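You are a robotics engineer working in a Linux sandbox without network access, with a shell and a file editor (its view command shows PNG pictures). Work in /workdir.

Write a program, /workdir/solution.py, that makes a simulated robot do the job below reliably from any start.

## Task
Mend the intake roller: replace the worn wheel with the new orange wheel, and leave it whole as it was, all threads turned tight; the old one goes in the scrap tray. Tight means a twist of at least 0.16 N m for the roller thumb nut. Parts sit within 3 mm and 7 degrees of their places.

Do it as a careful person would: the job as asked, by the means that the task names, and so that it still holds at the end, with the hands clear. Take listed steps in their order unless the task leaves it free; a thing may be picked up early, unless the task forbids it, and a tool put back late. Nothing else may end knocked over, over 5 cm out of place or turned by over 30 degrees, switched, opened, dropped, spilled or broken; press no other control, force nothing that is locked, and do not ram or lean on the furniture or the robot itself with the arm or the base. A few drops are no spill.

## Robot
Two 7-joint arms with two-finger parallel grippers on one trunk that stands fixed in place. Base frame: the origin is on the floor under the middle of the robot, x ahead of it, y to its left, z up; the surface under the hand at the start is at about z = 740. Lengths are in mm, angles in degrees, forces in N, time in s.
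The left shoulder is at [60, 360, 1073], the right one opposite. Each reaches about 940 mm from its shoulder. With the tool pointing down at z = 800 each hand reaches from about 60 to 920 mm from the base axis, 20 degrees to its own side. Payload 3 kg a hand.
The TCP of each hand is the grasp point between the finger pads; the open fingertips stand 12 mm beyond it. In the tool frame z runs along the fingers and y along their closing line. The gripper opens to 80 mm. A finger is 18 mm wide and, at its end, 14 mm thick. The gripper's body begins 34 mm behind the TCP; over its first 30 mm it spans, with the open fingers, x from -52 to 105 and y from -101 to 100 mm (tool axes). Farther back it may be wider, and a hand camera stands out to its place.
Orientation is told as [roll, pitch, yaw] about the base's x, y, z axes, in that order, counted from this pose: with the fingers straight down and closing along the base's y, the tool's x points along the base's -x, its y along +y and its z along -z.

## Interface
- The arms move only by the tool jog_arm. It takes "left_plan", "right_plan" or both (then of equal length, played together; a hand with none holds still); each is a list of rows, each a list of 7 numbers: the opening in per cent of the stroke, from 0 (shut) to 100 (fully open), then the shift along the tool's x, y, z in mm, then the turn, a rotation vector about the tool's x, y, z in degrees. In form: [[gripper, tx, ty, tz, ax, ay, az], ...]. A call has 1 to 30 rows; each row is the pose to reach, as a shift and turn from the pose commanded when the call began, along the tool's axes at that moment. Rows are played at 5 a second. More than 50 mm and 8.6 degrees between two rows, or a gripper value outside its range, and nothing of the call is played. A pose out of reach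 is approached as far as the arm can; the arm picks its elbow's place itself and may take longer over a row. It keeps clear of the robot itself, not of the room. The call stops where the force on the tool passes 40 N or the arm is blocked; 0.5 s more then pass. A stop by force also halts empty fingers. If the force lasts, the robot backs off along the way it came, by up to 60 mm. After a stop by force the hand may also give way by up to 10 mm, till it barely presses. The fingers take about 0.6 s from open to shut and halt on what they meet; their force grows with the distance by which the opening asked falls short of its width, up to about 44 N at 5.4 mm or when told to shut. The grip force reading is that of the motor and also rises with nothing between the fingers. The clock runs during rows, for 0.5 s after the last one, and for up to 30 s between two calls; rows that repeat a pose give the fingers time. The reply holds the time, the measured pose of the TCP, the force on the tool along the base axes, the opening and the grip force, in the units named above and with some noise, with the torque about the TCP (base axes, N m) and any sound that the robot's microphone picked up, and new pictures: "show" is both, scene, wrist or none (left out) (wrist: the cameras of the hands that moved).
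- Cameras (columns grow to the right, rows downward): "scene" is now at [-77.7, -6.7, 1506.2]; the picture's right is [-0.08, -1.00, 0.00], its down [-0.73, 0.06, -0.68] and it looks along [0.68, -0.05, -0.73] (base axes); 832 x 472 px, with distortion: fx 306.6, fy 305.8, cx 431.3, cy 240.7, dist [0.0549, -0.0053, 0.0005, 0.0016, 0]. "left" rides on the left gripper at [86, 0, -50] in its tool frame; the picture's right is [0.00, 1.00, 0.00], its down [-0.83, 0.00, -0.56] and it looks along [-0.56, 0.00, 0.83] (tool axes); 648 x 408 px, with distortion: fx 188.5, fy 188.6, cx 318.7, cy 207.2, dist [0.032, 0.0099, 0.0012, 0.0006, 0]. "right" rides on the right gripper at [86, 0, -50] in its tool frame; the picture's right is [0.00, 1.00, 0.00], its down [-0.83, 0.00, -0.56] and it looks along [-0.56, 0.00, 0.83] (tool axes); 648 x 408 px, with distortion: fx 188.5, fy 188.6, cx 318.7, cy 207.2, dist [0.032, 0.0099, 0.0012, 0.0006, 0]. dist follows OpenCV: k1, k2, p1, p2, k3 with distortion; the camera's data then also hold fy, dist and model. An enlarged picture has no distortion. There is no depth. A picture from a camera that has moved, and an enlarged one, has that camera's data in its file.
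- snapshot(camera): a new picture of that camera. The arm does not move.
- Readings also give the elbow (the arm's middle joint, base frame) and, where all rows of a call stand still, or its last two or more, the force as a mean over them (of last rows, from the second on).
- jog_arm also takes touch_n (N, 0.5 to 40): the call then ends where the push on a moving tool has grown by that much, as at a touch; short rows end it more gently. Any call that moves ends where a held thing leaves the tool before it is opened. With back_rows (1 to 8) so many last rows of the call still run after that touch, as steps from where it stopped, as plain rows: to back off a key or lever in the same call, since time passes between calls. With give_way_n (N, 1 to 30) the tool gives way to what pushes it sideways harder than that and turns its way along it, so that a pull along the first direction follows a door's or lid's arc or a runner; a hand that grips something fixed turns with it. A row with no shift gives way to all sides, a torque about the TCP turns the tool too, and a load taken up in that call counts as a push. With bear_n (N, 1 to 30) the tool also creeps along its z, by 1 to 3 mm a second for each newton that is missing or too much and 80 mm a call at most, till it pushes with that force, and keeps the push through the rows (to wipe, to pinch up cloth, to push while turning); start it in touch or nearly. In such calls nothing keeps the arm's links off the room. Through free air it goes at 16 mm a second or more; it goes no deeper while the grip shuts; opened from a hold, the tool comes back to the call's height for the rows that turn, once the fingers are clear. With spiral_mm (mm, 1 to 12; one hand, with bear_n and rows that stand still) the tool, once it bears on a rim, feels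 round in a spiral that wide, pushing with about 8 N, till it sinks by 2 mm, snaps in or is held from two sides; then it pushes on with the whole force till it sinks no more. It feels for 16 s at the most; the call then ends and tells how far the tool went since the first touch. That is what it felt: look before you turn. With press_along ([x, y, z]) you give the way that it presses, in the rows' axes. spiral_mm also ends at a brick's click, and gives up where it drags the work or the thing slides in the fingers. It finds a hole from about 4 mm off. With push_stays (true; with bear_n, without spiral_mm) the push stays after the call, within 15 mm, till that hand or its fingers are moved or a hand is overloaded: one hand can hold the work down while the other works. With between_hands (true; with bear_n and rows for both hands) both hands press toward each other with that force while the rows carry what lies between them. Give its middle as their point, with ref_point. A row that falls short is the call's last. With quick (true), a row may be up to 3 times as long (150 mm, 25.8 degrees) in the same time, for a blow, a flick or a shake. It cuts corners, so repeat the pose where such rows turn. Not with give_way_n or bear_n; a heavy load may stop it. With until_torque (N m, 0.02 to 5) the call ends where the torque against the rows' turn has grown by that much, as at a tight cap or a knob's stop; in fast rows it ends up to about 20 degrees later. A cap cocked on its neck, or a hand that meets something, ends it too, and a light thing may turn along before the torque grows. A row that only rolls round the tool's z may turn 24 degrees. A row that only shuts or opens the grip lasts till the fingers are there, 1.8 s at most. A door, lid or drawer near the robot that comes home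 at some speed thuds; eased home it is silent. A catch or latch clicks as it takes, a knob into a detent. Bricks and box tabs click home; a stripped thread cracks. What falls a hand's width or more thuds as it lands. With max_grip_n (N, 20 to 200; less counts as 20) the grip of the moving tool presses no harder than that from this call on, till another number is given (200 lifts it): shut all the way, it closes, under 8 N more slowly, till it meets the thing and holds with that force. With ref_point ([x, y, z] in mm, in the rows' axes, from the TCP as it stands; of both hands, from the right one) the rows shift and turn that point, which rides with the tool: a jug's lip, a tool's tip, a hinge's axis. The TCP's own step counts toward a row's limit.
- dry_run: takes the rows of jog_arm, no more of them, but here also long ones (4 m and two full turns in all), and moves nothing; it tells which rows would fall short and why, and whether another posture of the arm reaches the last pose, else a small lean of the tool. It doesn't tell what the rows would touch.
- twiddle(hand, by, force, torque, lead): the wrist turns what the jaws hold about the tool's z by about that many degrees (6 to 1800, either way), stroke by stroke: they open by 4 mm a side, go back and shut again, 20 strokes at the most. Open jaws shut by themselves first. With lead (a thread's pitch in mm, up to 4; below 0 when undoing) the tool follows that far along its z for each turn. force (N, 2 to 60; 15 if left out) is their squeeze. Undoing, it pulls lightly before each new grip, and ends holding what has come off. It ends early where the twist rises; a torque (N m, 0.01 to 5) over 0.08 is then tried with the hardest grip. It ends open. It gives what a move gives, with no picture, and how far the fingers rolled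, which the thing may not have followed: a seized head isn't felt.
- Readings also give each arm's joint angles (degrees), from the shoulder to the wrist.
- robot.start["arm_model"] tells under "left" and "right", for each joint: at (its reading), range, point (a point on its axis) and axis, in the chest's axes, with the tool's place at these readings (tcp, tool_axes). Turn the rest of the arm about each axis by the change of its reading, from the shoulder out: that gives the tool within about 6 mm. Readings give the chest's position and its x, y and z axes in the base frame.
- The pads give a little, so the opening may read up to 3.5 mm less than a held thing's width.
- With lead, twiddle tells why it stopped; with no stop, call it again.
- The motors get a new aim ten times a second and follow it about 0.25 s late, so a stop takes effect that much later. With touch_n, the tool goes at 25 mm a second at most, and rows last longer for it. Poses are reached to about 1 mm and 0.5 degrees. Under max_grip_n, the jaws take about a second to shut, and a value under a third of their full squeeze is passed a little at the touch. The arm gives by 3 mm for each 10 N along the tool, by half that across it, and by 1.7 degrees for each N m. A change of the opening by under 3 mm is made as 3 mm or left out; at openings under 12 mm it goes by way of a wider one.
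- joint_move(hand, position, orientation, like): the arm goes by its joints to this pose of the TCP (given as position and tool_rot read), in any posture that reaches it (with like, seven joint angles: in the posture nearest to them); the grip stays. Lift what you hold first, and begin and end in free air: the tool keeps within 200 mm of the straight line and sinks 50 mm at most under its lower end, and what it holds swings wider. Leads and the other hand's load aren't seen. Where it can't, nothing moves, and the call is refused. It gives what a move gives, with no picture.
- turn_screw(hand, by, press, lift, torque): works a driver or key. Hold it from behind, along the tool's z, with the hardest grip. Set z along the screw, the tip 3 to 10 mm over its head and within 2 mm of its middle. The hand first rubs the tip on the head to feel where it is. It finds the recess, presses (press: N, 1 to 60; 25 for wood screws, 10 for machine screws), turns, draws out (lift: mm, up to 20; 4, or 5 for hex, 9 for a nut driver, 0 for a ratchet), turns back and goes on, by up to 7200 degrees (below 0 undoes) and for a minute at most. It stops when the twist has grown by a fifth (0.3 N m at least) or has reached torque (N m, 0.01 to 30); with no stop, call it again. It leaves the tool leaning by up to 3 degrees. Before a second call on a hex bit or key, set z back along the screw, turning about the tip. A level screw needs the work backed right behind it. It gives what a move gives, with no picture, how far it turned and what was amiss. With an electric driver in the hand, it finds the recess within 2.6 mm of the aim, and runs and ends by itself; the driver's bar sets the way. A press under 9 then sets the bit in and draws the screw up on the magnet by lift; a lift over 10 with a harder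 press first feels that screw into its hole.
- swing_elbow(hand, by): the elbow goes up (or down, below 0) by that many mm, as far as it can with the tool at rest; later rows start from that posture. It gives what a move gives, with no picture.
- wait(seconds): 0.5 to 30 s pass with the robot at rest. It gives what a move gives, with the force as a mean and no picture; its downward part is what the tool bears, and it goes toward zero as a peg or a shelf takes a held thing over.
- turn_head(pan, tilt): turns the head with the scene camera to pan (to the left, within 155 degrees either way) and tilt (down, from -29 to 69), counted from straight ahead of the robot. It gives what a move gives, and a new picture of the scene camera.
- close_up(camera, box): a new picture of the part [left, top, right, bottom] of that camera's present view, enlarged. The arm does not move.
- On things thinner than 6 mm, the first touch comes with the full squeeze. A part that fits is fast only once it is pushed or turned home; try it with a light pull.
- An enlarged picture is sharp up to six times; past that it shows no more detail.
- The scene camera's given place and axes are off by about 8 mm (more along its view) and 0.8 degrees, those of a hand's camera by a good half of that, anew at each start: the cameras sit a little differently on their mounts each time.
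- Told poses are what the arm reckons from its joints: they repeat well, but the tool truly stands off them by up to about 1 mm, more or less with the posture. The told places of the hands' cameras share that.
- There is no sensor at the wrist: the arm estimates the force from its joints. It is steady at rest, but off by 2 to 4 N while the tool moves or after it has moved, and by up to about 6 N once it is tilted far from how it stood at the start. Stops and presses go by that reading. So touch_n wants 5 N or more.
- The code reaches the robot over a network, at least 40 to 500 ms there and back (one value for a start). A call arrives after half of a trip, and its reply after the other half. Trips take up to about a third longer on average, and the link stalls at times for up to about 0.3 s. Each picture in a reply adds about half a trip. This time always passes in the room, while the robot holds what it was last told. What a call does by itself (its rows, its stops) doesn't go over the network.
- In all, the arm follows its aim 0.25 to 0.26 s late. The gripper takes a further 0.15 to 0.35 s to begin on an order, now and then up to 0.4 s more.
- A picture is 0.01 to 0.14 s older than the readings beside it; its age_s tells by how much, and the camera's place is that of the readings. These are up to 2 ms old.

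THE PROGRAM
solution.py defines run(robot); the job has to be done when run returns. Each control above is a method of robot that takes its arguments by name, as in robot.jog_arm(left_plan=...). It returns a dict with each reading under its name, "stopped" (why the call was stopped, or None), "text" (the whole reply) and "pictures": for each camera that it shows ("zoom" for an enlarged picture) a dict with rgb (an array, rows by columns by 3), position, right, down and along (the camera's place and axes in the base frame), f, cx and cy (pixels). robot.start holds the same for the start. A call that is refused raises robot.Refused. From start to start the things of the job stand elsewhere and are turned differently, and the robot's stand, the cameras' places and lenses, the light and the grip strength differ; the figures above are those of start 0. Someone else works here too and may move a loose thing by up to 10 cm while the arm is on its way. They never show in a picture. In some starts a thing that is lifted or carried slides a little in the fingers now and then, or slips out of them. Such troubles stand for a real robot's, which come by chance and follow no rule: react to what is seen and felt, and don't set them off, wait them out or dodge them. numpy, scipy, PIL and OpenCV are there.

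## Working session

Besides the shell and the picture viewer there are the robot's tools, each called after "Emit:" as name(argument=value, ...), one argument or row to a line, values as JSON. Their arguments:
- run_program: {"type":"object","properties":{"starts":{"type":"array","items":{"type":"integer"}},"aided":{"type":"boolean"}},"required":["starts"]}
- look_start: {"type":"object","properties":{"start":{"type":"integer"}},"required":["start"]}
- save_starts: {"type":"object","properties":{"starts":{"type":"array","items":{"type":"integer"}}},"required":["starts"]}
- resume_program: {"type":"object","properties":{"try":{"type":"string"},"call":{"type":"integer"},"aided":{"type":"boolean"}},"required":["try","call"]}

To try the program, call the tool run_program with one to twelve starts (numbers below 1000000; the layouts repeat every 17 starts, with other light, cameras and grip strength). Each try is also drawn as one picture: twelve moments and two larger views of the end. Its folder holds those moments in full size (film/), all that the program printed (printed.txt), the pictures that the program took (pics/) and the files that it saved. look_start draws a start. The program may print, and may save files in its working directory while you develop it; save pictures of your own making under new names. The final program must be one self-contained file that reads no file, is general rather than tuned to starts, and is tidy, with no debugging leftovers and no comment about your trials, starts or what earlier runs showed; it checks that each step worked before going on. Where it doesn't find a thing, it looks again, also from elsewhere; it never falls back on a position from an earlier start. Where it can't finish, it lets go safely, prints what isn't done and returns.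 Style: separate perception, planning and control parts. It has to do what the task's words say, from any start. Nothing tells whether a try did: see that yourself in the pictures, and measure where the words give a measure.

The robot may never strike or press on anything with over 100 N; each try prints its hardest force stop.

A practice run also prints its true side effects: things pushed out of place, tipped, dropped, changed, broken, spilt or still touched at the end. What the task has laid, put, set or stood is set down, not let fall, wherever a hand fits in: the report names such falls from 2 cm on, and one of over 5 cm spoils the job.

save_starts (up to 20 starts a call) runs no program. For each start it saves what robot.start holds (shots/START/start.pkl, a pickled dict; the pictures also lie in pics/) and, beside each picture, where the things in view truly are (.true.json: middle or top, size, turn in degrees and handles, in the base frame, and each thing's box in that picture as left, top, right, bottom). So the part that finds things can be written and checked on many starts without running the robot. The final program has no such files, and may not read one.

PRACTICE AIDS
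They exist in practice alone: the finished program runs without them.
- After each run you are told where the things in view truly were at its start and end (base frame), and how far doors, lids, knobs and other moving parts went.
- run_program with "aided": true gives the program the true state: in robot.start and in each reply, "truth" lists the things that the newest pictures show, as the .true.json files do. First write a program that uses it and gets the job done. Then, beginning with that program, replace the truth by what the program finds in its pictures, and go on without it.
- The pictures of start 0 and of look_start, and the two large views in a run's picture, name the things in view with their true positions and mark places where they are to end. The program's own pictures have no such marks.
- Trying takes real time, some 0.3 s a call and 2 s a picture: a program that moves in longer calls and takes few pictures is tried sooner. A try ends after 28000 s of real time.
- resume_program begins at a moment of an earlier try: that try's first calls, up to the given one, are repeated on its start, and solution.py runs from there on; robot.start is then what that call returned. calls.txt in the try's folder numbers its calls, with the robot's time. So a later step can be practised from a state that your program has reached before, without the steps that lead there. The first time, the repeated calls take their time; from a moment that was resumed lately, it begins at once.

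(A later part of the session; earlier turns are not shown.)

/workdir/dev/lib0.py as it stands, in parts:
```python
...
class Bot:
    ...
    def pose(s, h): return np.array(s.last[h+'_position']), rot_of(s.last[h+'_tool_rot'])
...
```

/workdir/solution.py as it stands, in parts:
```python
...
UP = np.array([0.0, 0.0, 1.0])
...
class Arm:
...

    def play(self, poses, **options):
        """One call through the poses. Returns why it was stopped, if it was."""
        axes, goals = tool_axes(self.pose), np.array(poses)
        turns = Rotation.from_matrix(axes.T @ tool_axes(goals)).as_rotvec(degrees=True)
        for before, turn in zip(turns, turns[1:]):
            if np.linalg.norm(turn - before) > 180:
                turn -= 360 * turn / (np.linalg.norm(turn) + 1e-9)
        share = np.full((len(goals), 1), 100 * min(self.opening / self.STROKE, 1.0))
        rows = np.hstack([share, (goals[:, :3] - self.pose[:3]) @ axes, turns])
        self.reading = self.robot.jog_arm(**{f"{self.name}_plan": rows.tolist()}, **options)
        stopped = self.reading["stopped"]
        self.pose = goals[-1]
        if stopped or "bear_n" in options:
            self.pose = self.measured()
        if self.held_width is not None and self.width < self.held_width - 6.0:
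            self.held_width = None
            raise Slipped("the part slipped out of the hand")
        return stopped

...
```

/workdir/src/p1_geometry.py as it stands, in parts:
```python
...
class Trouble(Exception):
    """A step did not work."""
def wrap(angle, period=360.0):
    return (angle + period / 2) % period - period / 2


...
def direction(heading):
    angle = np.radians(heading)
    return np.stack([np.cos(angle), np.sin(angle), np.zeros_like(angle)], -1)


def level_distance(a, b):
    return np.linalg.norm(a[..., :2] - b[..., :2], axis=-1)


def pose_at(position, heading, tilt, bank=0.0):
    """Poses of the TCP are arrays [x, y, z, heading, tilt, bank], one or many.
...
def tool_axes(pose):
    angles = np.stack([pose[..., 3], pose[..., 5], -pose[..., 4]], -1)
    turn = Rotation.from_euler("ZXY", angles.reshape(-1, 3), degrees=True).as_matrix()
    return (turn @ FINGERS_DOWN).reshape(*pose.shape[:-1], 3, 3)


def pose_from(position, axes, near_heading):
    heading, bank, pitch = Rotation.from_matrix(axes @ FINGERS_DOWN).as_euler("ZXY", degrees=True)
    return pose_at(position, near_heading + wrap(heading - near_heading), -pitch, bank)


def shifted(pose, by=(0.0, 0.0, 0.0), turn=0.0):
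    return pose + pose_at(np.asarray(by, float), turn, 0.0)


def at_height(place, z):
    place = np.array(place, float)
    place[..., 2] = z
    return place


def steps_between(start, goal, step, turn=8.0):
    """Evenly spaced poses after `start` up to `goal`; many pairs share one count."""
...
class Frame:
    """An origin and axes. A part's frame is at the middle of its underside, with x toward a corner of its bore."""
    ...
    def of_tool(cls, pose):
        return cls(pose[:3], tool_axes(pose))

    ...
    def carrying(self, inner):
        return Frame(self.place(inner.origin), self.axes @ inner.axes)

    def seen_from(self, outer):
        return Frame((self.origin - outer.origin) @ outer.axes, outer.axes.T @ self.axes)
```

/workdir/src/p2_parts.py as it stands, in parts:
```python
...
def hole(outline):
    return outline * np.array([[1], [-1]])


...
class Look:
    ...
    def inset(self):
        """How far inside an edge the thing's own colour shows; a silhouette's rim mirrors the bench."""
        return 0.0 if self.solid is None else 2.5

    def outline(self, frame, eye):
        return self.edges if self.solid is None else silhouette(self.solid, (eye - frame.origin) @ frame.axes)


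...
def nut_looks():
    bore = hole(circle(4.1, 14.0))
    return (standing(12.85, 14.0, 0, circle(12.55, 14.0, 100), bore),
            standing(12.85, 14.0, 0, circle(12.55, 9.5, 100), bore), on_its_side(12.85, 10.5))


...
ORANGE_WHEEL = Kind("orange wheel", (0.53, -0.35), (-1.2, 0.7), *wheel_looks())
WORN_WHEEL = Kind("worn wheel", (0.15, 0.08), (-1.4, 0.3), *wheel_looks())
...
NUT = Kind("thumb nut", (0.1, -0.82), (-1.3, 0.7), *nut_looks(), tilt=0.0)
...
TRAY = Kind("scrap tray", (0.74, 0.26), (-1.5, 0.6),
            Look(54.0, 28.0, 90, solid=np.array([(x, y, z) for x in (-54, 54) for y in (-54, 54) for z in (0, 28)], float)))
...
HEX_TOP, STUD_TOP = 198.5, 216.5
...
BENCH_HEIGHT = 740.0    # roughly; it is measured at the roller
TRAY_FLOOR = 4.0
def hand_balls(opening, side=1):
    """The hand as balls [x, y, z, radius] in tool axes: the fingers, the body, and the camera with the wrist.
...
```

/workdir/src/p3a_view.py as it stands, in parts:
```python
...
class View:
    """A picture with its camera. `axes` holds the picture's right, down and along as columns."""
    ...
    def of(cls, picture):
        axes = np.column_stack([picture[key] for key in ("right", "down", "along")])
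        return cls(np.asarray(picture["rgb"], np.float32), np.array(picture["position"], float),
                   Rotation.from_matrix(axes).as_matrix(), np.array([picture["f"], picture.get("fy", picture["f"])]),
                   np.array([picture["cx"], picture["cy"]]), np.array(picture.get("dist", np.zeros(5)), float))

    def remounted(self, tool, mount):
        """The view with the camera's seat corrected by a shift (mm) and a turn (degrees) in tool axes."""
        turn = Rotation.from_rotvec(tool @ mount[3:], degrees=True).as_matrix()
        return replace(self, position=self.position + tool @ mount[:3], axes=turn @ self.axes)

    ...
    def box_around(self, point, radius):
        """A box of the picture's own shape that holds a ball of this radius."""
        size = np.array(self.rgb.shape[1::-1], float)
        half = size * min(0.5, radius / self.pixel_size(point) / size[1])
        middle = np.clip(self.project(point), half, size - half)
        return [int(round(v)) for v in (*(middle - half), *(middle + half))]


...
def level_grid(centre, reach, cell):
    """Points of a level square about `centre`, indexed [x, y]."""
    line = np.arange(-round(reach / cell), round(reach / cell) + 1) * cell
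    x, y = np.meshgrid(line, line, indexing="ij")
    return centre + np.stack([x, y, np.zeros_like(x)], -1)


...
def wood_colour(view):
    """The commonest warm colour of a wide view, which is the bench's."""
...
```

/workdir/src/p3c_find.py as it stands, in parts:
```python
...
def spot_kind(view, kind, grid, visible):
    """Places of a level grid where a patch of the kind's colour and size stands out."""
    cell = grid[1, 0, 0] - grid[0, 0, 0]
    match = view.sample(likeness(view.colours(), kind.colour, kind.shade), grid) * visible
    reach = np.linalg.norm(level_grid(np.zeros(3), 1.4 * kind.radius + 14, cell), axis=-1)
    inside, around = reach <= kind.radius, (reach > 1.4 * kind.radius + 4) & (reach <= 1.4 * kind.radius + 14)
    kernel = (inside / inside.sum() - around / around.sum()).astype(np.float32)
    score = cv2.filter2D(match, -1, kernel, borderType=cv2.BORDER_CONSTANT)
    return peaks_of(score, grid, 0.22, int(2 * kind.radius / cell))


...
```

View /workdir/view/m.png

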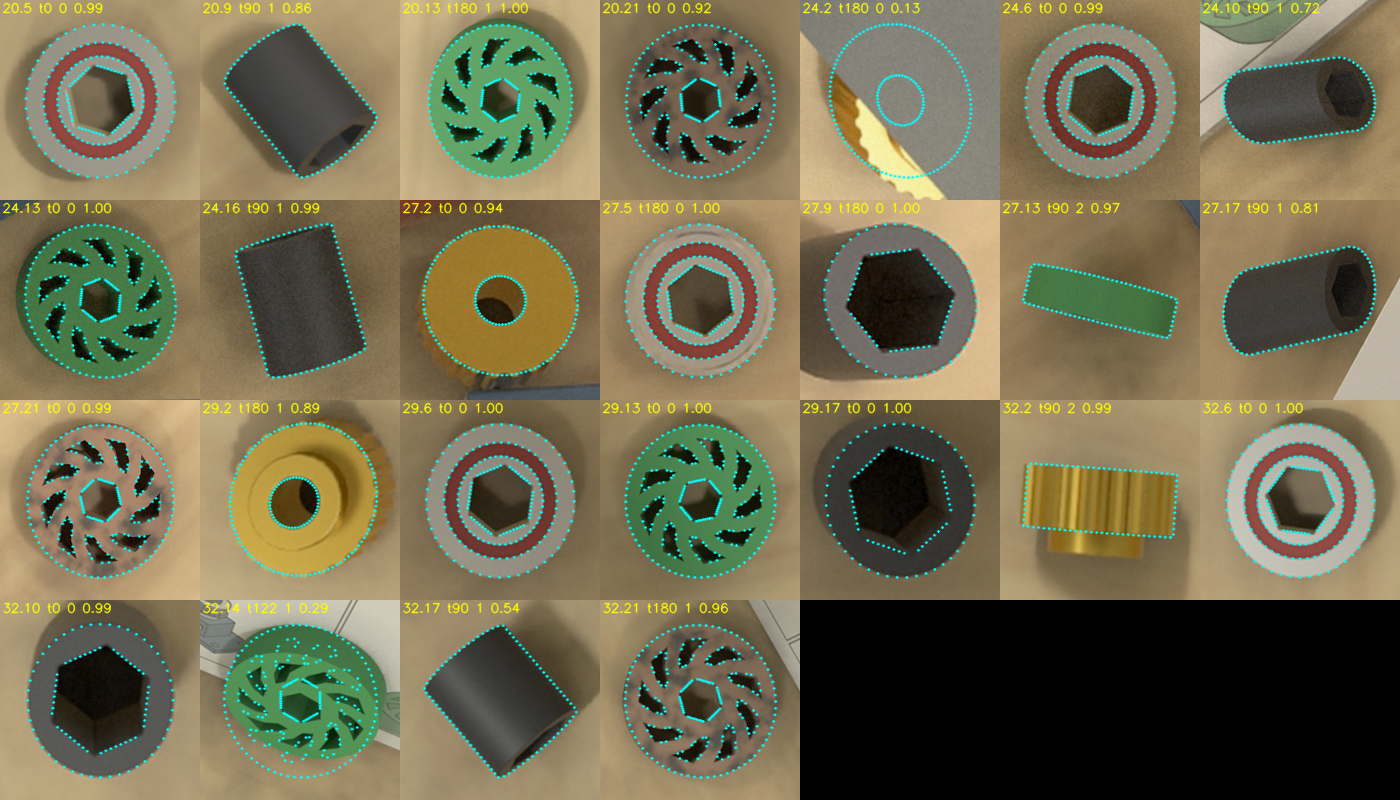

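```bash
cd /workdir; sed -i 's/return 0.0 if self.solid is None else 2.5/return 0.0 if self.solid is None else 4.0/; s/on_its_side(12.85, 10.5)/on_its_side(12.85, 9.5)/' src/p2_parts.py
sed -i 's/return peaks_of(score, grid, 0.22, /return peaks_of(score, grid, 0.18, /' src/p3c_find.py
cat >> src/p3c_find.py <<'E'


def slid_to_height(view, fit, z):
    """The fit's frame, slid along the line of sight till its underside is at a known height."""
    seen = fit.frame.place(fit.look.outline(fit.frame, view.position)[:, 0].mean(0))
    ray = seen - view.position
    return Frame.upright(fit.frame.origin + ray * (z - fit.frame.origin[2]) / ray[2], fit.frame.yaw)


def slid_to_axis(view, fit, foot):
    """The fit's origin, slid along a slanting line of sight till it is nearest to an upright axis."""
    ray = fit.frame.place(fit.look.height * UP) - view.position
    return fit.frame.origin + ray * ((foot - fit.frame.origin)[:2] @ ray[:2]) / (ray[:2] @ ray[:2])
E
cat > src/p4_plan.py <<'E'


# ---------------------------------------------------------------- planning: the record of the bench

CRUISE = 255.0      # height of the TCP over the bench at which a held part clears the shaft


@dataclass(eq=False)
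class Thing:
    kind: Kind
    seat: float = 0.0       # the height of its underside over the bench when it is home on the shaft
    level: float = 0.0      # the same height as it is now, while it is on the shaft
    yaw: float = 0.0        # how it was turned there
    frame: Frame = None     # its last known place off the shaft
    look: Look = None       # which way up it rests
    fell: bool = False      # then `look` is in doubt till it is examined

    def __post_init__(self):
        self.level, self.look = self.seat, self.kind.upright

    @property
    def lies(self):
        return self.look is self.kind.lying

    def bore_frame(self):
        """The frame of the part itself, with z along its bore even if it lies."""
        if not self.lies:
            return self.frame
        return Frame(self.frame.place(np.array([-self.kind.height, 0.0, self.look.height]) / 2), self.frame.axes[:, [1, 2, 0]])


class Bench:
    """What stands where, as far as it has been seen. `foot` is on the bench's top under the shaft."""
    CELL, REACH = 5.0, 600.0

    def __init__(self, stack):
        self.stack, self.loose = list(stack), []
        self.centre_on(np.array([650.0, 0.0, BENCH_HEIGHT]))

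    def centre_on(self, foot):
        self.foot, self.grid = foot, level_grid(foot, self.REACH, self.CELL)
        self.bare, self.once_bare, self.overlooked, self.tall, self.table = np.zeros((5, *self.grid.shape[:2]), bool)

    def add_view(self, bare):
        """Whatever hides the wood up to the end of sight may be tall, except on the robot's side of the bench."""
        self.bare |= bare
        self.once_bare |= bare
        labels, _ = ndimage.label(ndimage.binary_opening(self.bare))
        wood = labels == np.bincount(labels[labels > 0], minlength=1).argmax()
        offset = self.grid - self.foot
        distance = np.linalg.norm(offset, axis=-1)
        sector = (np.degrees(np.arctan2(offset[..., 1], offset[..., 0])) % 360 // 3).astype(int)
        sight = np.array(ndimage.maximum(distance * wood, sector, np.arange(120)))
        self.table = self.grid[..., 0] > np.percentile(self.grid[wood][:, 0], 0.5)
        self.tall = self.table & (distance > np.maximum(sight[sector], 120.0))

    def refresh(self, bare, visible):
        self.bare[visible] = bare[visible]
        self.once_bare |= self.bare

    def overlook(self, place):
        """Takes the clutter round a place to be flat. Returns whether that is new."""
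        known = self.look_up(self.overlooked, place)
        self.overlooked |= level_distance(self.grid, place) < 130.0
        return not known

    def note(self, thing, frame, look):
        """Records where a thing rests on the bench."""
        self.forget(thing)
        thing.frame, thing.look = frame, look
        self.loose.append(thing)

    def forget(self, thing):
        """The thing is no longer where it was."""
        if thing in self.stack:
            self.stack.remove(thing)
        if thing in self.loose:
            self.loose.remove(thing)
            self.bare |= self.footprint(thing)

    def mount(self, part, level):
        self.forget(part)
        part.level, part.look, part.fell = level, part.kind.upright, False
        self.stack.append(part)

    def footprint(self, thing):
        """The cells where a thing may hide the wood."""
        return self.distance_to(thing, self.grid) < 0.8 * thing.look.height + 8.0

    def distance_to(self, thing, points):
        """Level distance from the edge of a loose thing; below zero inside the tray."""
        if thing.kind is TRAY:
            beyond = np.abs((points - thing.frame.origin) @ thing.frame.axes)[..., :2] - TRAY.radius
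            return np.linalg.norm(beyond.clip(0), axis=-1) + beyond.max(-1).clip(None, 0)
        return (level_distance(points, thing.frame.origin) - thing.look.radius).clip(0)

    def in_tray(self, place):
        return any(thing.kind is TRAY and self.distance_to(thing, place) < -8.0 for thing in self.loose)

    def support(self, kind, place):
        """The height of what a thing rests on at a place."""
        return self.foot[2] + TRAY_FLOOR * (kind is not TRAY and self.in_tray(place))

    def behind_roller(self, eye, points):
        """Which points the roller hides from a camera."""
        hidden = np.zeros(points.shape[:-1], bool)
        for radius, height in ((58.0, 30.0), (28.0, 90.0), (28.0, 125.0), (28.0, 165.0), (18.0, 210.0)):
            share = (eye[2] - self.foot[2] - height) / (eye[2] - points[..., 2:])
            hidden |= level_distance(eye + share * (points - eye), self.foot) < radius
        return hidden

    def may_be(self, thing, place):
        """Whether a thing could rest at a place, going by what else is known."""
        twins = [other for other in self.loose if other is not thing and other.kind is thing.kind]
        return (self.look_up(self.table & ~ndimage.binary_erosion(self.tall, iterations=4), place)
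                and all(self.distance_to(twin, place) > 8.0 for twin in twins))

    def was_bare(self, place):
        return self.look_up(ndimage.binary_dilation(ndimage.binary_opening(self.once_bare), iterations=2), place)

    def clutter(self):
        known = ndimage.binary_closing(self.bare) | (level_distance(self.grid, self.foot) < 90.0)
        for thing in self.loose:
            known |= self.footprint(thing)
        return self.table & ~known

    def distance_map(self, cells):
        if not cells.any():
            return np.full(cells.shape, np.inf)
        return np.maximum(ndimage.distance_transform_edt(~cells) - 0.5, 0) * self.CELL

    def look_up(self, chart, points):
        index = np.rint((points - self.grid[0, 0])[..., :2] / self.CELL).astype(int).clip(0, len(chart) - 1)
        return chart[index[..., 0], index[..., 1]]

    def obstacles(self, ignore=None):
        """A function that gives the gap between balls and the surroundings, with or without the roller."""
        charts = [(self.distance_map(self.tall), 275.0), (self.distance_map(self.clutter() & ~self.overlooked), 48.0)]
        roller = [(55.0, 8.0), (32.0, 32.0), (25.4, 92.5), (10.5, 117.2), (7.3, HEX_TOP), (4.0, STUD_TOP)]
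        roller += [(part.kind.radius, part.level + part.kind.height) for part in self.stack]

        def gaps(centres, radii, with_roller):
            height = centres[..., 2] - self.foot[2]
            prisms = [(self.look_up(chart, centres), top) for chart, top in charts]
            prisms += [((np.abs(self.distance_to(thing, centres) + 1.5) - 1.5).clip(0), thing.look.height)
                       for thing in self.loose if thing is not ignore]
            from_axis = np.where(with_roller[:, None], level_distance(centres, self.foot), np.inf)
            prisms += [((from_axis - radius).clip(0), top) for radius, top in roller]
            nearest = np.min([np.hypot(level, (height - top).clip(0)) for level, top in prisms], 0)
            return (nearest - radii).min(-1)
        return gaps

    def room(self, part, places):
        """How much bare bench a part would have round it at these places."""
        room = np.minimum(self.look_up(self.distance_map(self.clutter() | ~self.table), places),
                          level_distance(places, self.foot) - 55.0)
        for other in self.loose:
            if other is not part:
                room = np.minimum(room, self.distance_to(other, places))
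        return room - part.kind.radius

    def parking_places(self, part, count=45):
        """Bare places for a part, near the roller and the robot, that leave room to get at the other things."""
        places = self.grid[::4, ::4].reshape(-1, 3)
        radius, from_roller = part.kind.radius, level_distance(places, self.foot)
        from_edge = self.look_up(self.distance_map(~self.table), places)
        from_clutter = self.look_up(self.distance_map(self.clutter() | ~self.table), places) - radius
        cost = from_roller + 0.3 * (places[:, 0] - self.foot[0]) + 3 * (60.0 - from_clutter).clip(0) + (150.0 - from_edge).clip(0)
        for other in self.loose:
            cost += 3 * ((70.0 if other.kind is ORANGE_WHEEL else 45.0) + radius - self.distance_to(other, places)).clip(0)
        if part.frame is not None:
            cost += 100.0 * (level_distance(places, part.frame.origin) < 40.0)
        usable = np.flatnonzero((self.room(part, places) > 22.0) & (from_roller > 115.0) & (from_roller < 380.0))
        best = usable[np.argsort(cost[usable])[:count]]
        return places[best], cost[best]

    def cruising(self, pose):
        """The pose lifted to where it clears the roller."""
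        return at_height(pose, np.maximum(pose[..., 2], self.foot[2] + CRUISE))

    def route(self, start, goal):
        """Up, across and down; without the rise where the two poses are close."""
        start, goal = np.broadcast_arrays(start, goal)
        close = ((level_distance(start, goal) < 30.0) & (np.abs(start - goal)[..., 3:].max(-1) < 16.0))[..., None]
        over_goal = np.where(close, at_height(goal, np.maximum(start, goal)[..., 2]), self.cruising(goal))
        return [np.where(close, start, self.cruising(start)), over_goal, goal]


# ---------------------------------------------------------------- planning: grips and ways

FINGERTIP = 12.0    # how far it stands beyond the TCP
TIP_CLEARANCE = 1.7
HOVER = 45.0        # the last look at a part is taken from this far over the grip


def grip_pose(foot, heading, tilt):
    """Holds a part that stands at `foot` with the lowest corner of the pads; the fingertips just clear the bench."""
    heading, tilt = np.asarray(heading, float), np.asarray(tilt, float)
    lean = np.radians(np.abs(tilt))
    height = FINGERTIP * np.cos(lean) + 9.0 * np.sin(lean) + TIP_CLEARANCE
    corner = np.sign(tilt) * np.interp(np.abs(tilt), [0, 15, 45], [0.0, -3.0, 1.0])
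    return pose_at(foot + height[..., None] * UP - corner[..., None] * direction(heading), heading, tilt)


def hover_pose(grip):
    """Over the grip and set back, so that the camera looks down more steeply."""
    return shifted(grip, HOVER * UP - 12.0 * direction(grip[..., 3]))


def resting_pose(kind, hold, place, heading, tilt):
    """Where the hand is when the part that it holds touches down at a place."""
    poses = pose_at(np.zeros(3), heading, tilt)
    axes = tool_axes(poses)
    middle, upright = axes @ hold.place(UP * kind.height / 2), np.abs(axes[..., 2, :] @ hold.axes[:, 2]).clip(0, 1)
    below = kind.radius * np.sqrt(1 - upright ** 2) + kind.height / 2 * upright
    return shifted(poses, place + below[..., None] * UP - middle)


def backed_off(pose, by):
    return shifted(pose, -by * tool_axes(pose)[..., 2])


def approach_opening(kind):
    return 2 * kind.radius + 20.0


class Linkage:
    """An arm's kinematics, for many postures at once."""
    LEVER = 200.0       # mm that weigh as much as a radian
    STRAIGHT_ELBOW = 29.0
    # Balls: the share of the way from the wrist to the elbow, the offset along the wrist's axis, the radius.
    FOREARM = np.array([(0.0, 0, 62), (0.25, 0, 56), (0.5, 0, 56), (0.0, 75, 55), (0.2, 85, 40), (0.4, 85, 40)])

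    def __init__(self, model, chest_position, chest_axes):
        chest = Frame(np.array(chest_position, float), np.array(chest_axes, float).T)
        self.rest, self.limits = np.array(model["at"], float), np.array(model["range"], float)
        self.limits[3, 0] = max(self.limits[3, 0], self.STRAIGHT_ELBOW)
        self.points, self.ways = chest.place(np.array(model["point"])), np.array(model["axis"]) @ chest.axes.T
        self.tool = chest.carrying(Frame(np.array(model["tcp"], float), np.array(model["tool_axes"], float).T))
        self.shoulder, self.side = self.points[0], np.sign(self.points[0, 1])

    def forward(self, joints):
        """The TCP, the tool's axes, the middles of the forearm's balls and the Jacobian."""
        turn, shift = np.tile(np.eye(3), (len(joints), 1, 1)), np.zeros((len(joints), 3))
        points, ways = [], []
        for point, way, angle in zip(self.points, self.ways, (joints - self.rest).T):
            points.append(turn @ point + shift)
            ways.append(turn @ way)
            turn = turn @ Rotation.from_rotvec(angle[:, None] * way, degrees=True).as_matrix()
            shift = points[-1] - turn @ point
        forearm = [points[4] + share * (points[3] - points[4]) - self.side * offset * ways[5] for share, offset, _ in self.FOREARM]
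        points, ways, tcp = np.stack(points, 1), np.stack(ways, 1), turn @ self.tool.origin + shift
        jacobian = np.concatenate([np.cross(ways, tcp[:, None] - points), self.LEVER * ways], -1).transpose(0, 2, 1)
        return tcp, turn @ self.tool.axes, np.stack(forearm, 1), jacobian

    def follow(self, joints, poses):
        """Steps to nearby poses with the least joint motion, as the arm does. Also tells by how much it fell short."""
        goal = tool_axes(poses)
        for _ in range(3):
            tcp, axes, forearm, jacobian = self.forward(joints)
            turn = Rotation.from_matrix(goal @ axes.transpose(0, 2, 1)).as_rotvec()
            error = np.concatenate([poses[:, :3] - tcp, self.LEVER * turn], 1)
            square = jacobian @ jacobian.transpose(0, 2, 1)
            step = np.degrees(jacobian.transpose(0, 2, 1) @ np.linalg.solve(square + 25 * np.eye(6), error[..., None]))
            joints = joints + step[..., 0].clip(-15, 15)
        return joints, forearm, np.linalg.norm(error, axis=1)

    def margin(self, joints):
        return np.minimum(joints - self.limits[:, 0], self.limits[:, 1] - joints).min(1)

    def agility(self, joints):
        return np.linalg.svd(self.forward(joints)[3], compute_uv=False)[:, -1]


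class Planner:
    """Chooses an arm's poses by rehearsing many ways of doing a thing. A plan is None where there is no way."""

    def __init__(self, arm, bench):
        self.arm, self.bench = arm, bench

    def headings(self, step, reach=330.0):
        return self.arm.pose[3] + step * np.arange(-(reach // step), reach // step + 1)

    def windings(self, heading, period=360.0, reach=360.0):
        """The headings within reach of the present one that equal a given one, up to whole periods."""
        return self.headings(period, reach) + wrap(heading - self.arm.pose[3], period)

    def rehearse(self, stops, opening, ignore=None):
        """A cost for each way of visiting the stops in turn; infinite where the arm can't or would touch something."""
        count, linkage, floor = len(stops[0]), self.arm.linkage, self.bench.foot[2]
        gaps = self.bench.obstacles(ignore)
        fingers, *others = hand_balls(opening, linkage.side)
        balls = np.concatenate([fingers, *others])
        radii = np.concatenate([balls[:, 3], linkage.FOREARM[:, 2]])
        joints, here = np.tile(self.arm.joints, (count, 1)), np.tile(self.arm.pose, (count, 1))
        alive, travel = np.arange(count), np.zeros(count)
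        gap, margin, agility = np.full((3, count), np.inf)
        least_margin = min(5.0, linkage.margin(joints[:1])[0] - 1.0)
        for stop in stops:
            for corner in self.bench.route(here, stop):
                for poses in steps_between(here, corner, 45.0, 12.0) if np.any(here != corner) else []:
                    poses = poses[alive]
                    moved, forearm, short = linkage.follow(joints[alive], poses)
                    centres = np.concatenate([poses[:, None, :3] + balls[:, :3] @ tool_axes(poses).transpose(0, 2, 1), forearm], 1)
                    off_shaft = level_distance(poses, self.bench.foot) > 6.0
                    over_bench = (centres[..., 2] - radii)[:, len(fingers):].min(1) - floor + 12.0
                    leaving = (level_distance(poses, self.arm.pose) < 1.0) & (poses[:, 2] > self.arm.pose[2])
                    gap[alive] = np.min([gap[alive], gaps(centres, radii, off_shaft) + 30.0 * leaving, over_bench], 0)
                    margin[alive] = np.minimum(margin[alive], np.where(short < 3.0, linkage.margin(moved), -np.inf))
                    travel[alive] += np.abs(moved - joints[alive]).max(1)
                    joints[alive] = moved
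                    alive = alive[(gap[alive] > 2.0) & (margin[alive] > least_margin)]
                    if not len(alive):
                        return np.full(count, np.inf)
                here = corner
            agility = np.minimum(agility, linkage.agility(joints))
        cost = np.full(count, np.inf)
        cost[alive] = (8 * (20.0 - gap).clip(0) + 3 * (25.0 - margin).clip(0) + 3 * (60.0 - agility).clip(0) + 0.15 * travel)[alive]
        return cost

    def choose(self, stops, opening, ignore=None, bias=0.0):
        """The first stop of the best of the ways."""
        way = self.choose_way(stops, opening, ignore, bias)
        return way and way[0]

    def choose_way(self, stops, opening, ignore=None, bias=0.0):
        stops = np.broadcast_arrays(*stops)
        bias = np.broadcast_to(bias, stops[0].shape[:-1]).ravel()
        if not len(bias):
            return None
        stops = [stop.reshape(-1, 6) for stop in stops]
        cost = self.rehearse(stops, opening, ignore) + bias
        return [stop[cost.argmin()] for stop in stops] if np.isfinite(cost.min()) else None

    def viewpoint(self, point, heading=None, tilt=45.0, height=CRUISE):
        """A pose over a point, as near to the wished heading as the arm allows."""
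        headings = self.headings(10.0)
        poses = pose_at(at_height(point, self.bench.foot[2] + height), headings, tilt)
        return self.choose([poses], Arm.STROKE, bias=0.0 if heading is None else 4.0 * np.abs(wrap(headings - heading)))

    def standing_by(self):
        return self.viewpoint(self.arm.linkage.shoulder + [270.0, 120.0 * self.arm.linkage.side, 0.0], None, 0.0, 460.0)

    def on_shaft(self, kind, level, heading):
        return grip_pose(self.bench.foot + level * UP, heading, kind.tilt)

    def at_shaft(self, part):
        """The grip on the top part of the stack."""
        return self.choose([self.on_shaft(part.kind, part.level, self.headings(10.0))], approach_opening(part.kind))

    def for_strokes(self, level, turn):
        """A grip on the nut from which the wrist has room for a stroke; positive turns undo it."""
        grips = self.on_shaft(NUT, level, self.headings(6.0, 360.0))
        strokes = [shifted(grips, turn=part) for part in np.linspace(0.0, turn, 2)]
        return self.choose(strokes, approach_opening(NUT))

    def sixths(self, part):
        """Turns that keep a bore in line with the shaft, and a cost for those that leave a wheel's windows elsewhere."""
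        sixths = np.arange(-3, 4)
        return 60.0 * sixths, 60.0 * (sixths % 2) * (part.look.period == 120)

    def fitting(self, part):
        """A grip on the bench from which the arm can bring the part's bore in line with the shaft."""
        if part.kind is NUT:
            return self.taking(part, (0.0,))
        headings, (turns, bias) = self.headings(10.0, 250.0)[:, None], self.sixths(part)
        seated = self.on_shaft(part.kind, part.seat, headings + wrap(part.yaw - part.frame.yaw, 120.0) + turns)
        return self.choose([grip_pose(part.frame.origin, headings, part.kind.tilt), seated], approach_opening(part.kind), part, bias)

    def seating(self, part, hold):
        """The grip at which the held part would be home on the shaft."""
        turns, bias = self.sixths(part)
        turn = wrap(part.yaw - Frame.of_tool(self.arm.pose).carrying(hold).yaw, 120.0)
        return self.choose([self.on_shaft(part.kind, part.seat, self.arm.pose[3] + turn + turns)], approach_opening(part.kind), bias=bias)

    def taking(self, part, tilts):
        """Any grip on a part on the bench, with one of the earlier tilts if it can be. A lying part is taken along its bore."""
        headings = self.windings(part.frame.yaw, 180.0) if part.lies else self.headings(10.0, 270.0)
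        foot = part.frame.origin + part.lies * max(0.0, part.look.height / 2 - 15.0) * UP
        grips = grip_pose(foot, headings[:, None], np.array(tilts))
        return self.choose([grips], approach_opening(part.kind), part, (60.0 if part.lies else 10.0) * np.arange(len(tilts)))

    def parking(self, part, hold, tilt):
        """Where to set down the held part."""
        places, cost = self.bench.parking_places(part)
        headings = self.headings(20.0, 100.0) if tilt > 10 else self.headings(45.0, 270.0)
        poses = resting_pose(part.kind, hold, places[:, None], headings, tilt)
        return self.choose([poses], approach_opening(part.kind), bias=0.5 * cost[:, None])

    def scrapping(self, hold, tray):
        """Where a held wheel meets the tray's floor. A more upright hand clears the rim; the wheel then slants a little."""
        offsets = np.concatenate([np.zeros((1, 3)), 14.0 * direction(np.arange(4) * 90.0)])
        places, tilts = tray.frame.place(offsets + TRAY_FLOOR * UP), np.array([28.0, 18.0, 8.0])
        poses = resting_pose(WORN_WHEEL, hold, places[:, None, None], self.headings(10.0, 200.0)[:, None], tilts)
        bias = 3.0 * (28.0 - tilts) + 3.0 * np.linalg.norm(offsets, axis=1)[:, None, None]
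        return self.choose([poses], 2 * WORN_WHEEL.radius + 8.0, bias=bias)

    def dragging(self, part):
        """Poses through which a corner of the shut fingers, pressed on a part, slides it to where it can be taken."""
        start, shares = part.frame.origin, np.linspace(0.0, 1.0, 5)
        slides = np.concatenate([length * direction(np.arange(12) * 30.0) for length in (50.0, 95.0)])
        room = self.bench.room(part, start + shares[:, None, None] * slides)
        slides = slides[room.min(0) >= min(4.0, room[0, 0] - 1.0)]
        presses = pose_at(np.zeros(3), self.headings(15.0, 270.0)[:, None, None], np.array([10.0, 25.0, 40.0])[:, None],
                          np.array([-25.0, -12.0, 12.0, 25.0])).reshape(-1, 6)
        corners = np.array([(-9.0, y, FINGERTIP) for y in (-14.0, 14.0)]) @ tool_axes(presses).transpose(0, 2, 1)
        presses = shifted(presses, start + part.look.height * UP - corners[np.arange(len(presses)), corners[..., 2].argmin(1)])
        cost = self.rehearse([presses], 0.0, part)
        presses = presses[np.argsort(cost)[:min(12, np.isfinite(cost).sum())]]
        if not len(presses) or not len(slides):
            return None
        grips = grip_pose(start + slides[:, None, None], self.headings(20.0, 200.0)[:, None], np.array([0.0, 25.0, 45.0]))
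        ease = self.rehearse([grips.reshape(-1, 6)], approach_opening(part.kind), part).reshape(len(slides), -1).min(1)
        bias = ease.clip(0, 500.0) + 0.5 * level_distance(start + slides, self.arm.linkage.shoulder)
        return self.choose_way([shifted(presses[:, None], share * slides) for share in shares], 0.0, part, bias)

    def offering(self, bank):
        """A level hand in front of the robot whose fingers point at the other arm."""
        places = np.array([(x, 0.0, self.bench.foot[2] + 400.0) for x in (350.0, 420.0, 490.0)])
        return self.choose([pose_at(places[:, None], self.windings(-90.0 * self.arm.linkage.side), 90.0, bank)], Arm.STROKE)

    def receiving(self, kind, offer):
        """The grip, from the far side and across the other hand's, on a part that is offered in an upright grip."""
        place = backed_off(offer, kind.height - 2 * (FINGERTIP + TIP_CLEARANCE))[:3]
        grips = pose_at(place, self.windings(offer[3] + 180.0), 90.0, offer[5])
        return self.choose([grips], approach_opening(kind))
E
cat > src/p5_control.py <<'E'


# ---------------------------------------------------------------- control

class Arm:
    """One arm. `pose` and `opening` are what was last commanded."""
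    STROKE = 80.0

    def __init__(self, robot, name, bench):
        start = robot.start
        self.robot, self.name, self.bench, self.reading = robot, name, bench, start
        self.linkage = Linkage(start["arm_model"][name], start["chest position"], start["chest axes"])
        self.pose = pose_at(np.zeros(3), 180.0, 0.0)
        self.pose, self.opening, self.held_width = self.measured(), self.STROKE, None

    @property
    def joints(self):
        return np.array(self.reading[f"{self.name}_joint angles"], float)

    @property
    def width(self):
        return self.reading[f"{self.name}_opening"]

    @property
    def holds(self):
        return self.held_width is not None

    def measured(self):
        turn = Rotation.from_euler("xyz", self.reading[f"{self.name}_tool_rot"], degrees=True).as_matrix()
        return pose_from(np.array(self.reading[f"{self.name}_position"], float), turn @ np.diag([-1.0, 1.0, -1.0]), self.pose[3])

    def wind_to_joints(self, joints_before, heading_before):
        """Counts the whole turns of the heading by the last joint, after a call that may have ended anywhere."""
        expected = heading_before + self.linkage.side * (self.joints[6] - joints_before[6])
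        self.pose[3] = expected + wrap(self.pose[3] - expected)

    def play(self, poses, **options):
        """One call through the poses. Returns why it was stopped, if it was."""
        axes, goals = tool_axes(self.pose), np.array(poses)
        turns = Rotation.from_matrix(axes.T @ tool_axes(goals)).as_rotvec(degrees=True)
        for before, turn in zip(turns, turns[1:]):
            if np.linalg.norm(turn - before) > 180:
                turn -= 360 * turn / (np.linalg.norm(turn) + 1e-9)
        share = np.full((len(goals), 1), 100 * min(self.opening / self.STROKE, 1.0))
        rows = np.hstack([share, (goals[:, :3] - self.pose[:3]) @ axes, turns])
        self.reading = self.robot.jog_arm(**{f"{self.name}_plan": rows.tolist()}, **options)
        stopped = self.reading["stopped"]
        self.pose = goals[-1]
        if stopped or "bear_n" in options:
            self.pose = self.measured()
        if self.holds and ("left the tool" in (stopped or "") or self.width < self.held_width - 6.0):
            self.held_width = None
            raise Trouble("the part slipped out of the hand")
        return stopped

    def move(self, *goals, step=40.0, settle=False):
        """Through free air. With `settle`, the last pose is met as closely as the readings tell."""
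        poses = [self.pose]
        for goal in goals:
            if np.abs(goal - poses[-1]).max() > 1e-6:
                poses += steps_between(poses[-1], goal, step) + [goal]
        poses = poses[1:len(poses) - (not settle)] or [self.pose]
        for first in range(0, len(poses), 30):
            stopped = self.play(poses[first:first + 30])
            if stopped or np.linalg.norm(self.measured()[:3] - self.pose[:3]) > 6.0:
                self.pose = self.measured()
                raise Trouble(f"the {self.name} arm did not get through: {stopped or 'out of reach'}")
        for _ in range(2 * settle):
            if np.abs(self.measured() - goals[-1]).max() < 0.35:
                break
            self.pose = self.measured()
            self.play([goals[-1]] * 2)

    def travel(self, goal, opening=None, settle=False):
        """Follows the route to a planned pose. An empty hand may change its opening on the way."""
        if goal is None:
            raise Trouble(f"the {self.name} arm has no clear way")
        if opening is not None and not self.holds:
            self.opening = opening
        self.move(*self.bench.route(self.pose, goal), settle=settle)

    def rise(self):
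        """Straight up to the cruising height; slowly while a held part runs along the shaft."""
        on_shaft = self.holds and level_distance(self.pose, self.bench.foot) < 15.0
        if self.bench.cruising(self.pose)[2] > self.pose[2] + 1.0:
            self.move(self.bench.cruising(self.pose), step=9.0 if on_shaft else 25.0)

    def unwind(self):
        """Returns by the joints to the posture of the start."""
        start = self.robot.start
        self.reading = self.robot.joint_move(hand=self.name, position=start[f"{self.name}_position"],
                                             orientation=start[f"{self.name}_tool_rot"], like=start[f"{self.name}_joint angles"])
        self.pose = self.measured()

    def feel_to(self, goal, force=6.0):
        """Goes slowly toward the goal. Returns whether it met something."""
        return bool(self.play(steps_between(self.pose, goal, 5.0), touch_n=force))

    def roll(self, turn, rise=0.0, step=24.0, **options):
        """Turns the upright hand about its own axis; positive is anticlockwise from above."""
        start = self.pose
        stopped = self.play(steps_between(start, shifted(start, rise * UP, turn), 5.0, step - 1e-3 * (step < 24)), **options)
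        self.pose[3] = start[3] + turn / 2 + wrap(self.pose[3] - start[3] - turn / 2)
        return stopped

    def search_down(self, width):
        """Bears on a rim and feels round for the hole."""
        self.play([self.pose] * 3, bear_n=8, spiral_mm=width, press_along=(-tool_axes(self.pose)[2]).tolist())

    def open(self, opening):
        self.held_width = None
        if abs(opening - self.opening) > 0.5:
            self.opening = min(opening, self.STROKE)
            self.play([self.pose])

    def grip(self, width, force):
        """Shuts the fingers. Returns whether they hold something of that width."""
        self.opening = 0.0
        self.play([self.pose], max_grip_n=force)
        if self.width > width + 2.5:
            self.play([self.pose] * 3)
        if -4.5 < self.width - width < 2.5:
            self.held_width = self.width
        return self.holds


class HandCamera:
    """Takes an arm's pictures and corrects them for how the camera really sits."""

    def __init__(self, robot, arm):
        self.robot, self.arm = robot, arm
        self.first = View.of(robot.start["pictures"][arm.name])
        self.seat = Frame(self.first.position, self.first.axes).seen_from(Frame.of_tool(arm.measured()))
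        self.mount, self.wood = np.zeros(6), wood_colour(self.first)

    def corrected(self, view):
        """The view as it truly was taken, and the tool's frame at that moment."""
        tool = Frame(view.position, view.axes).carrying(Frame.upright(np.zeros(3)).seen_from(self.seat))
        return replace(view.remounted(tool.axes, self.mount), wood=self.wood), tool

    def wide(self):
        return View.of(self.robot.snapshot(camera=self.arm.name)["pictures"][self.arm.name])

    def close_up(self, point, radius):
        place = Frame.of_tool(self.arm.measured()).carrying(self.seat)
        box = self.corrected(replace(self.first, position=place.origin, axes=place.axes))[0].box_around(point, radius)
        return View.of(self.robot.close_up(camera=self.arm.name, box=box)["pictures"]["zoom"])
E
python3 - <<'E'
p='/workdir/src/p5_control.py'; s=open(p).read()
a=s.index('    def wind_to_joints'); b=s.index('    def play(')
open(p,'w').write(s[:a]+s[b:])
p='/workdir/src/p4_plan.py'; s=open(p).read()
s=s.replace('''        strokes = [shifted(grips, turn=part) for part in np.linspace(0.0, turn, 2)]
        return self.choose(strokes, approach_opening(NUT))''','''        return self.choose([grips, shifted(grips, turn=turn)], approach_opening(NUT))''')
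s=s.replace('Arm.STROKE','self.arm.STROKE')
open(p,'w').write(s)
E
```

```text
(no output)
```

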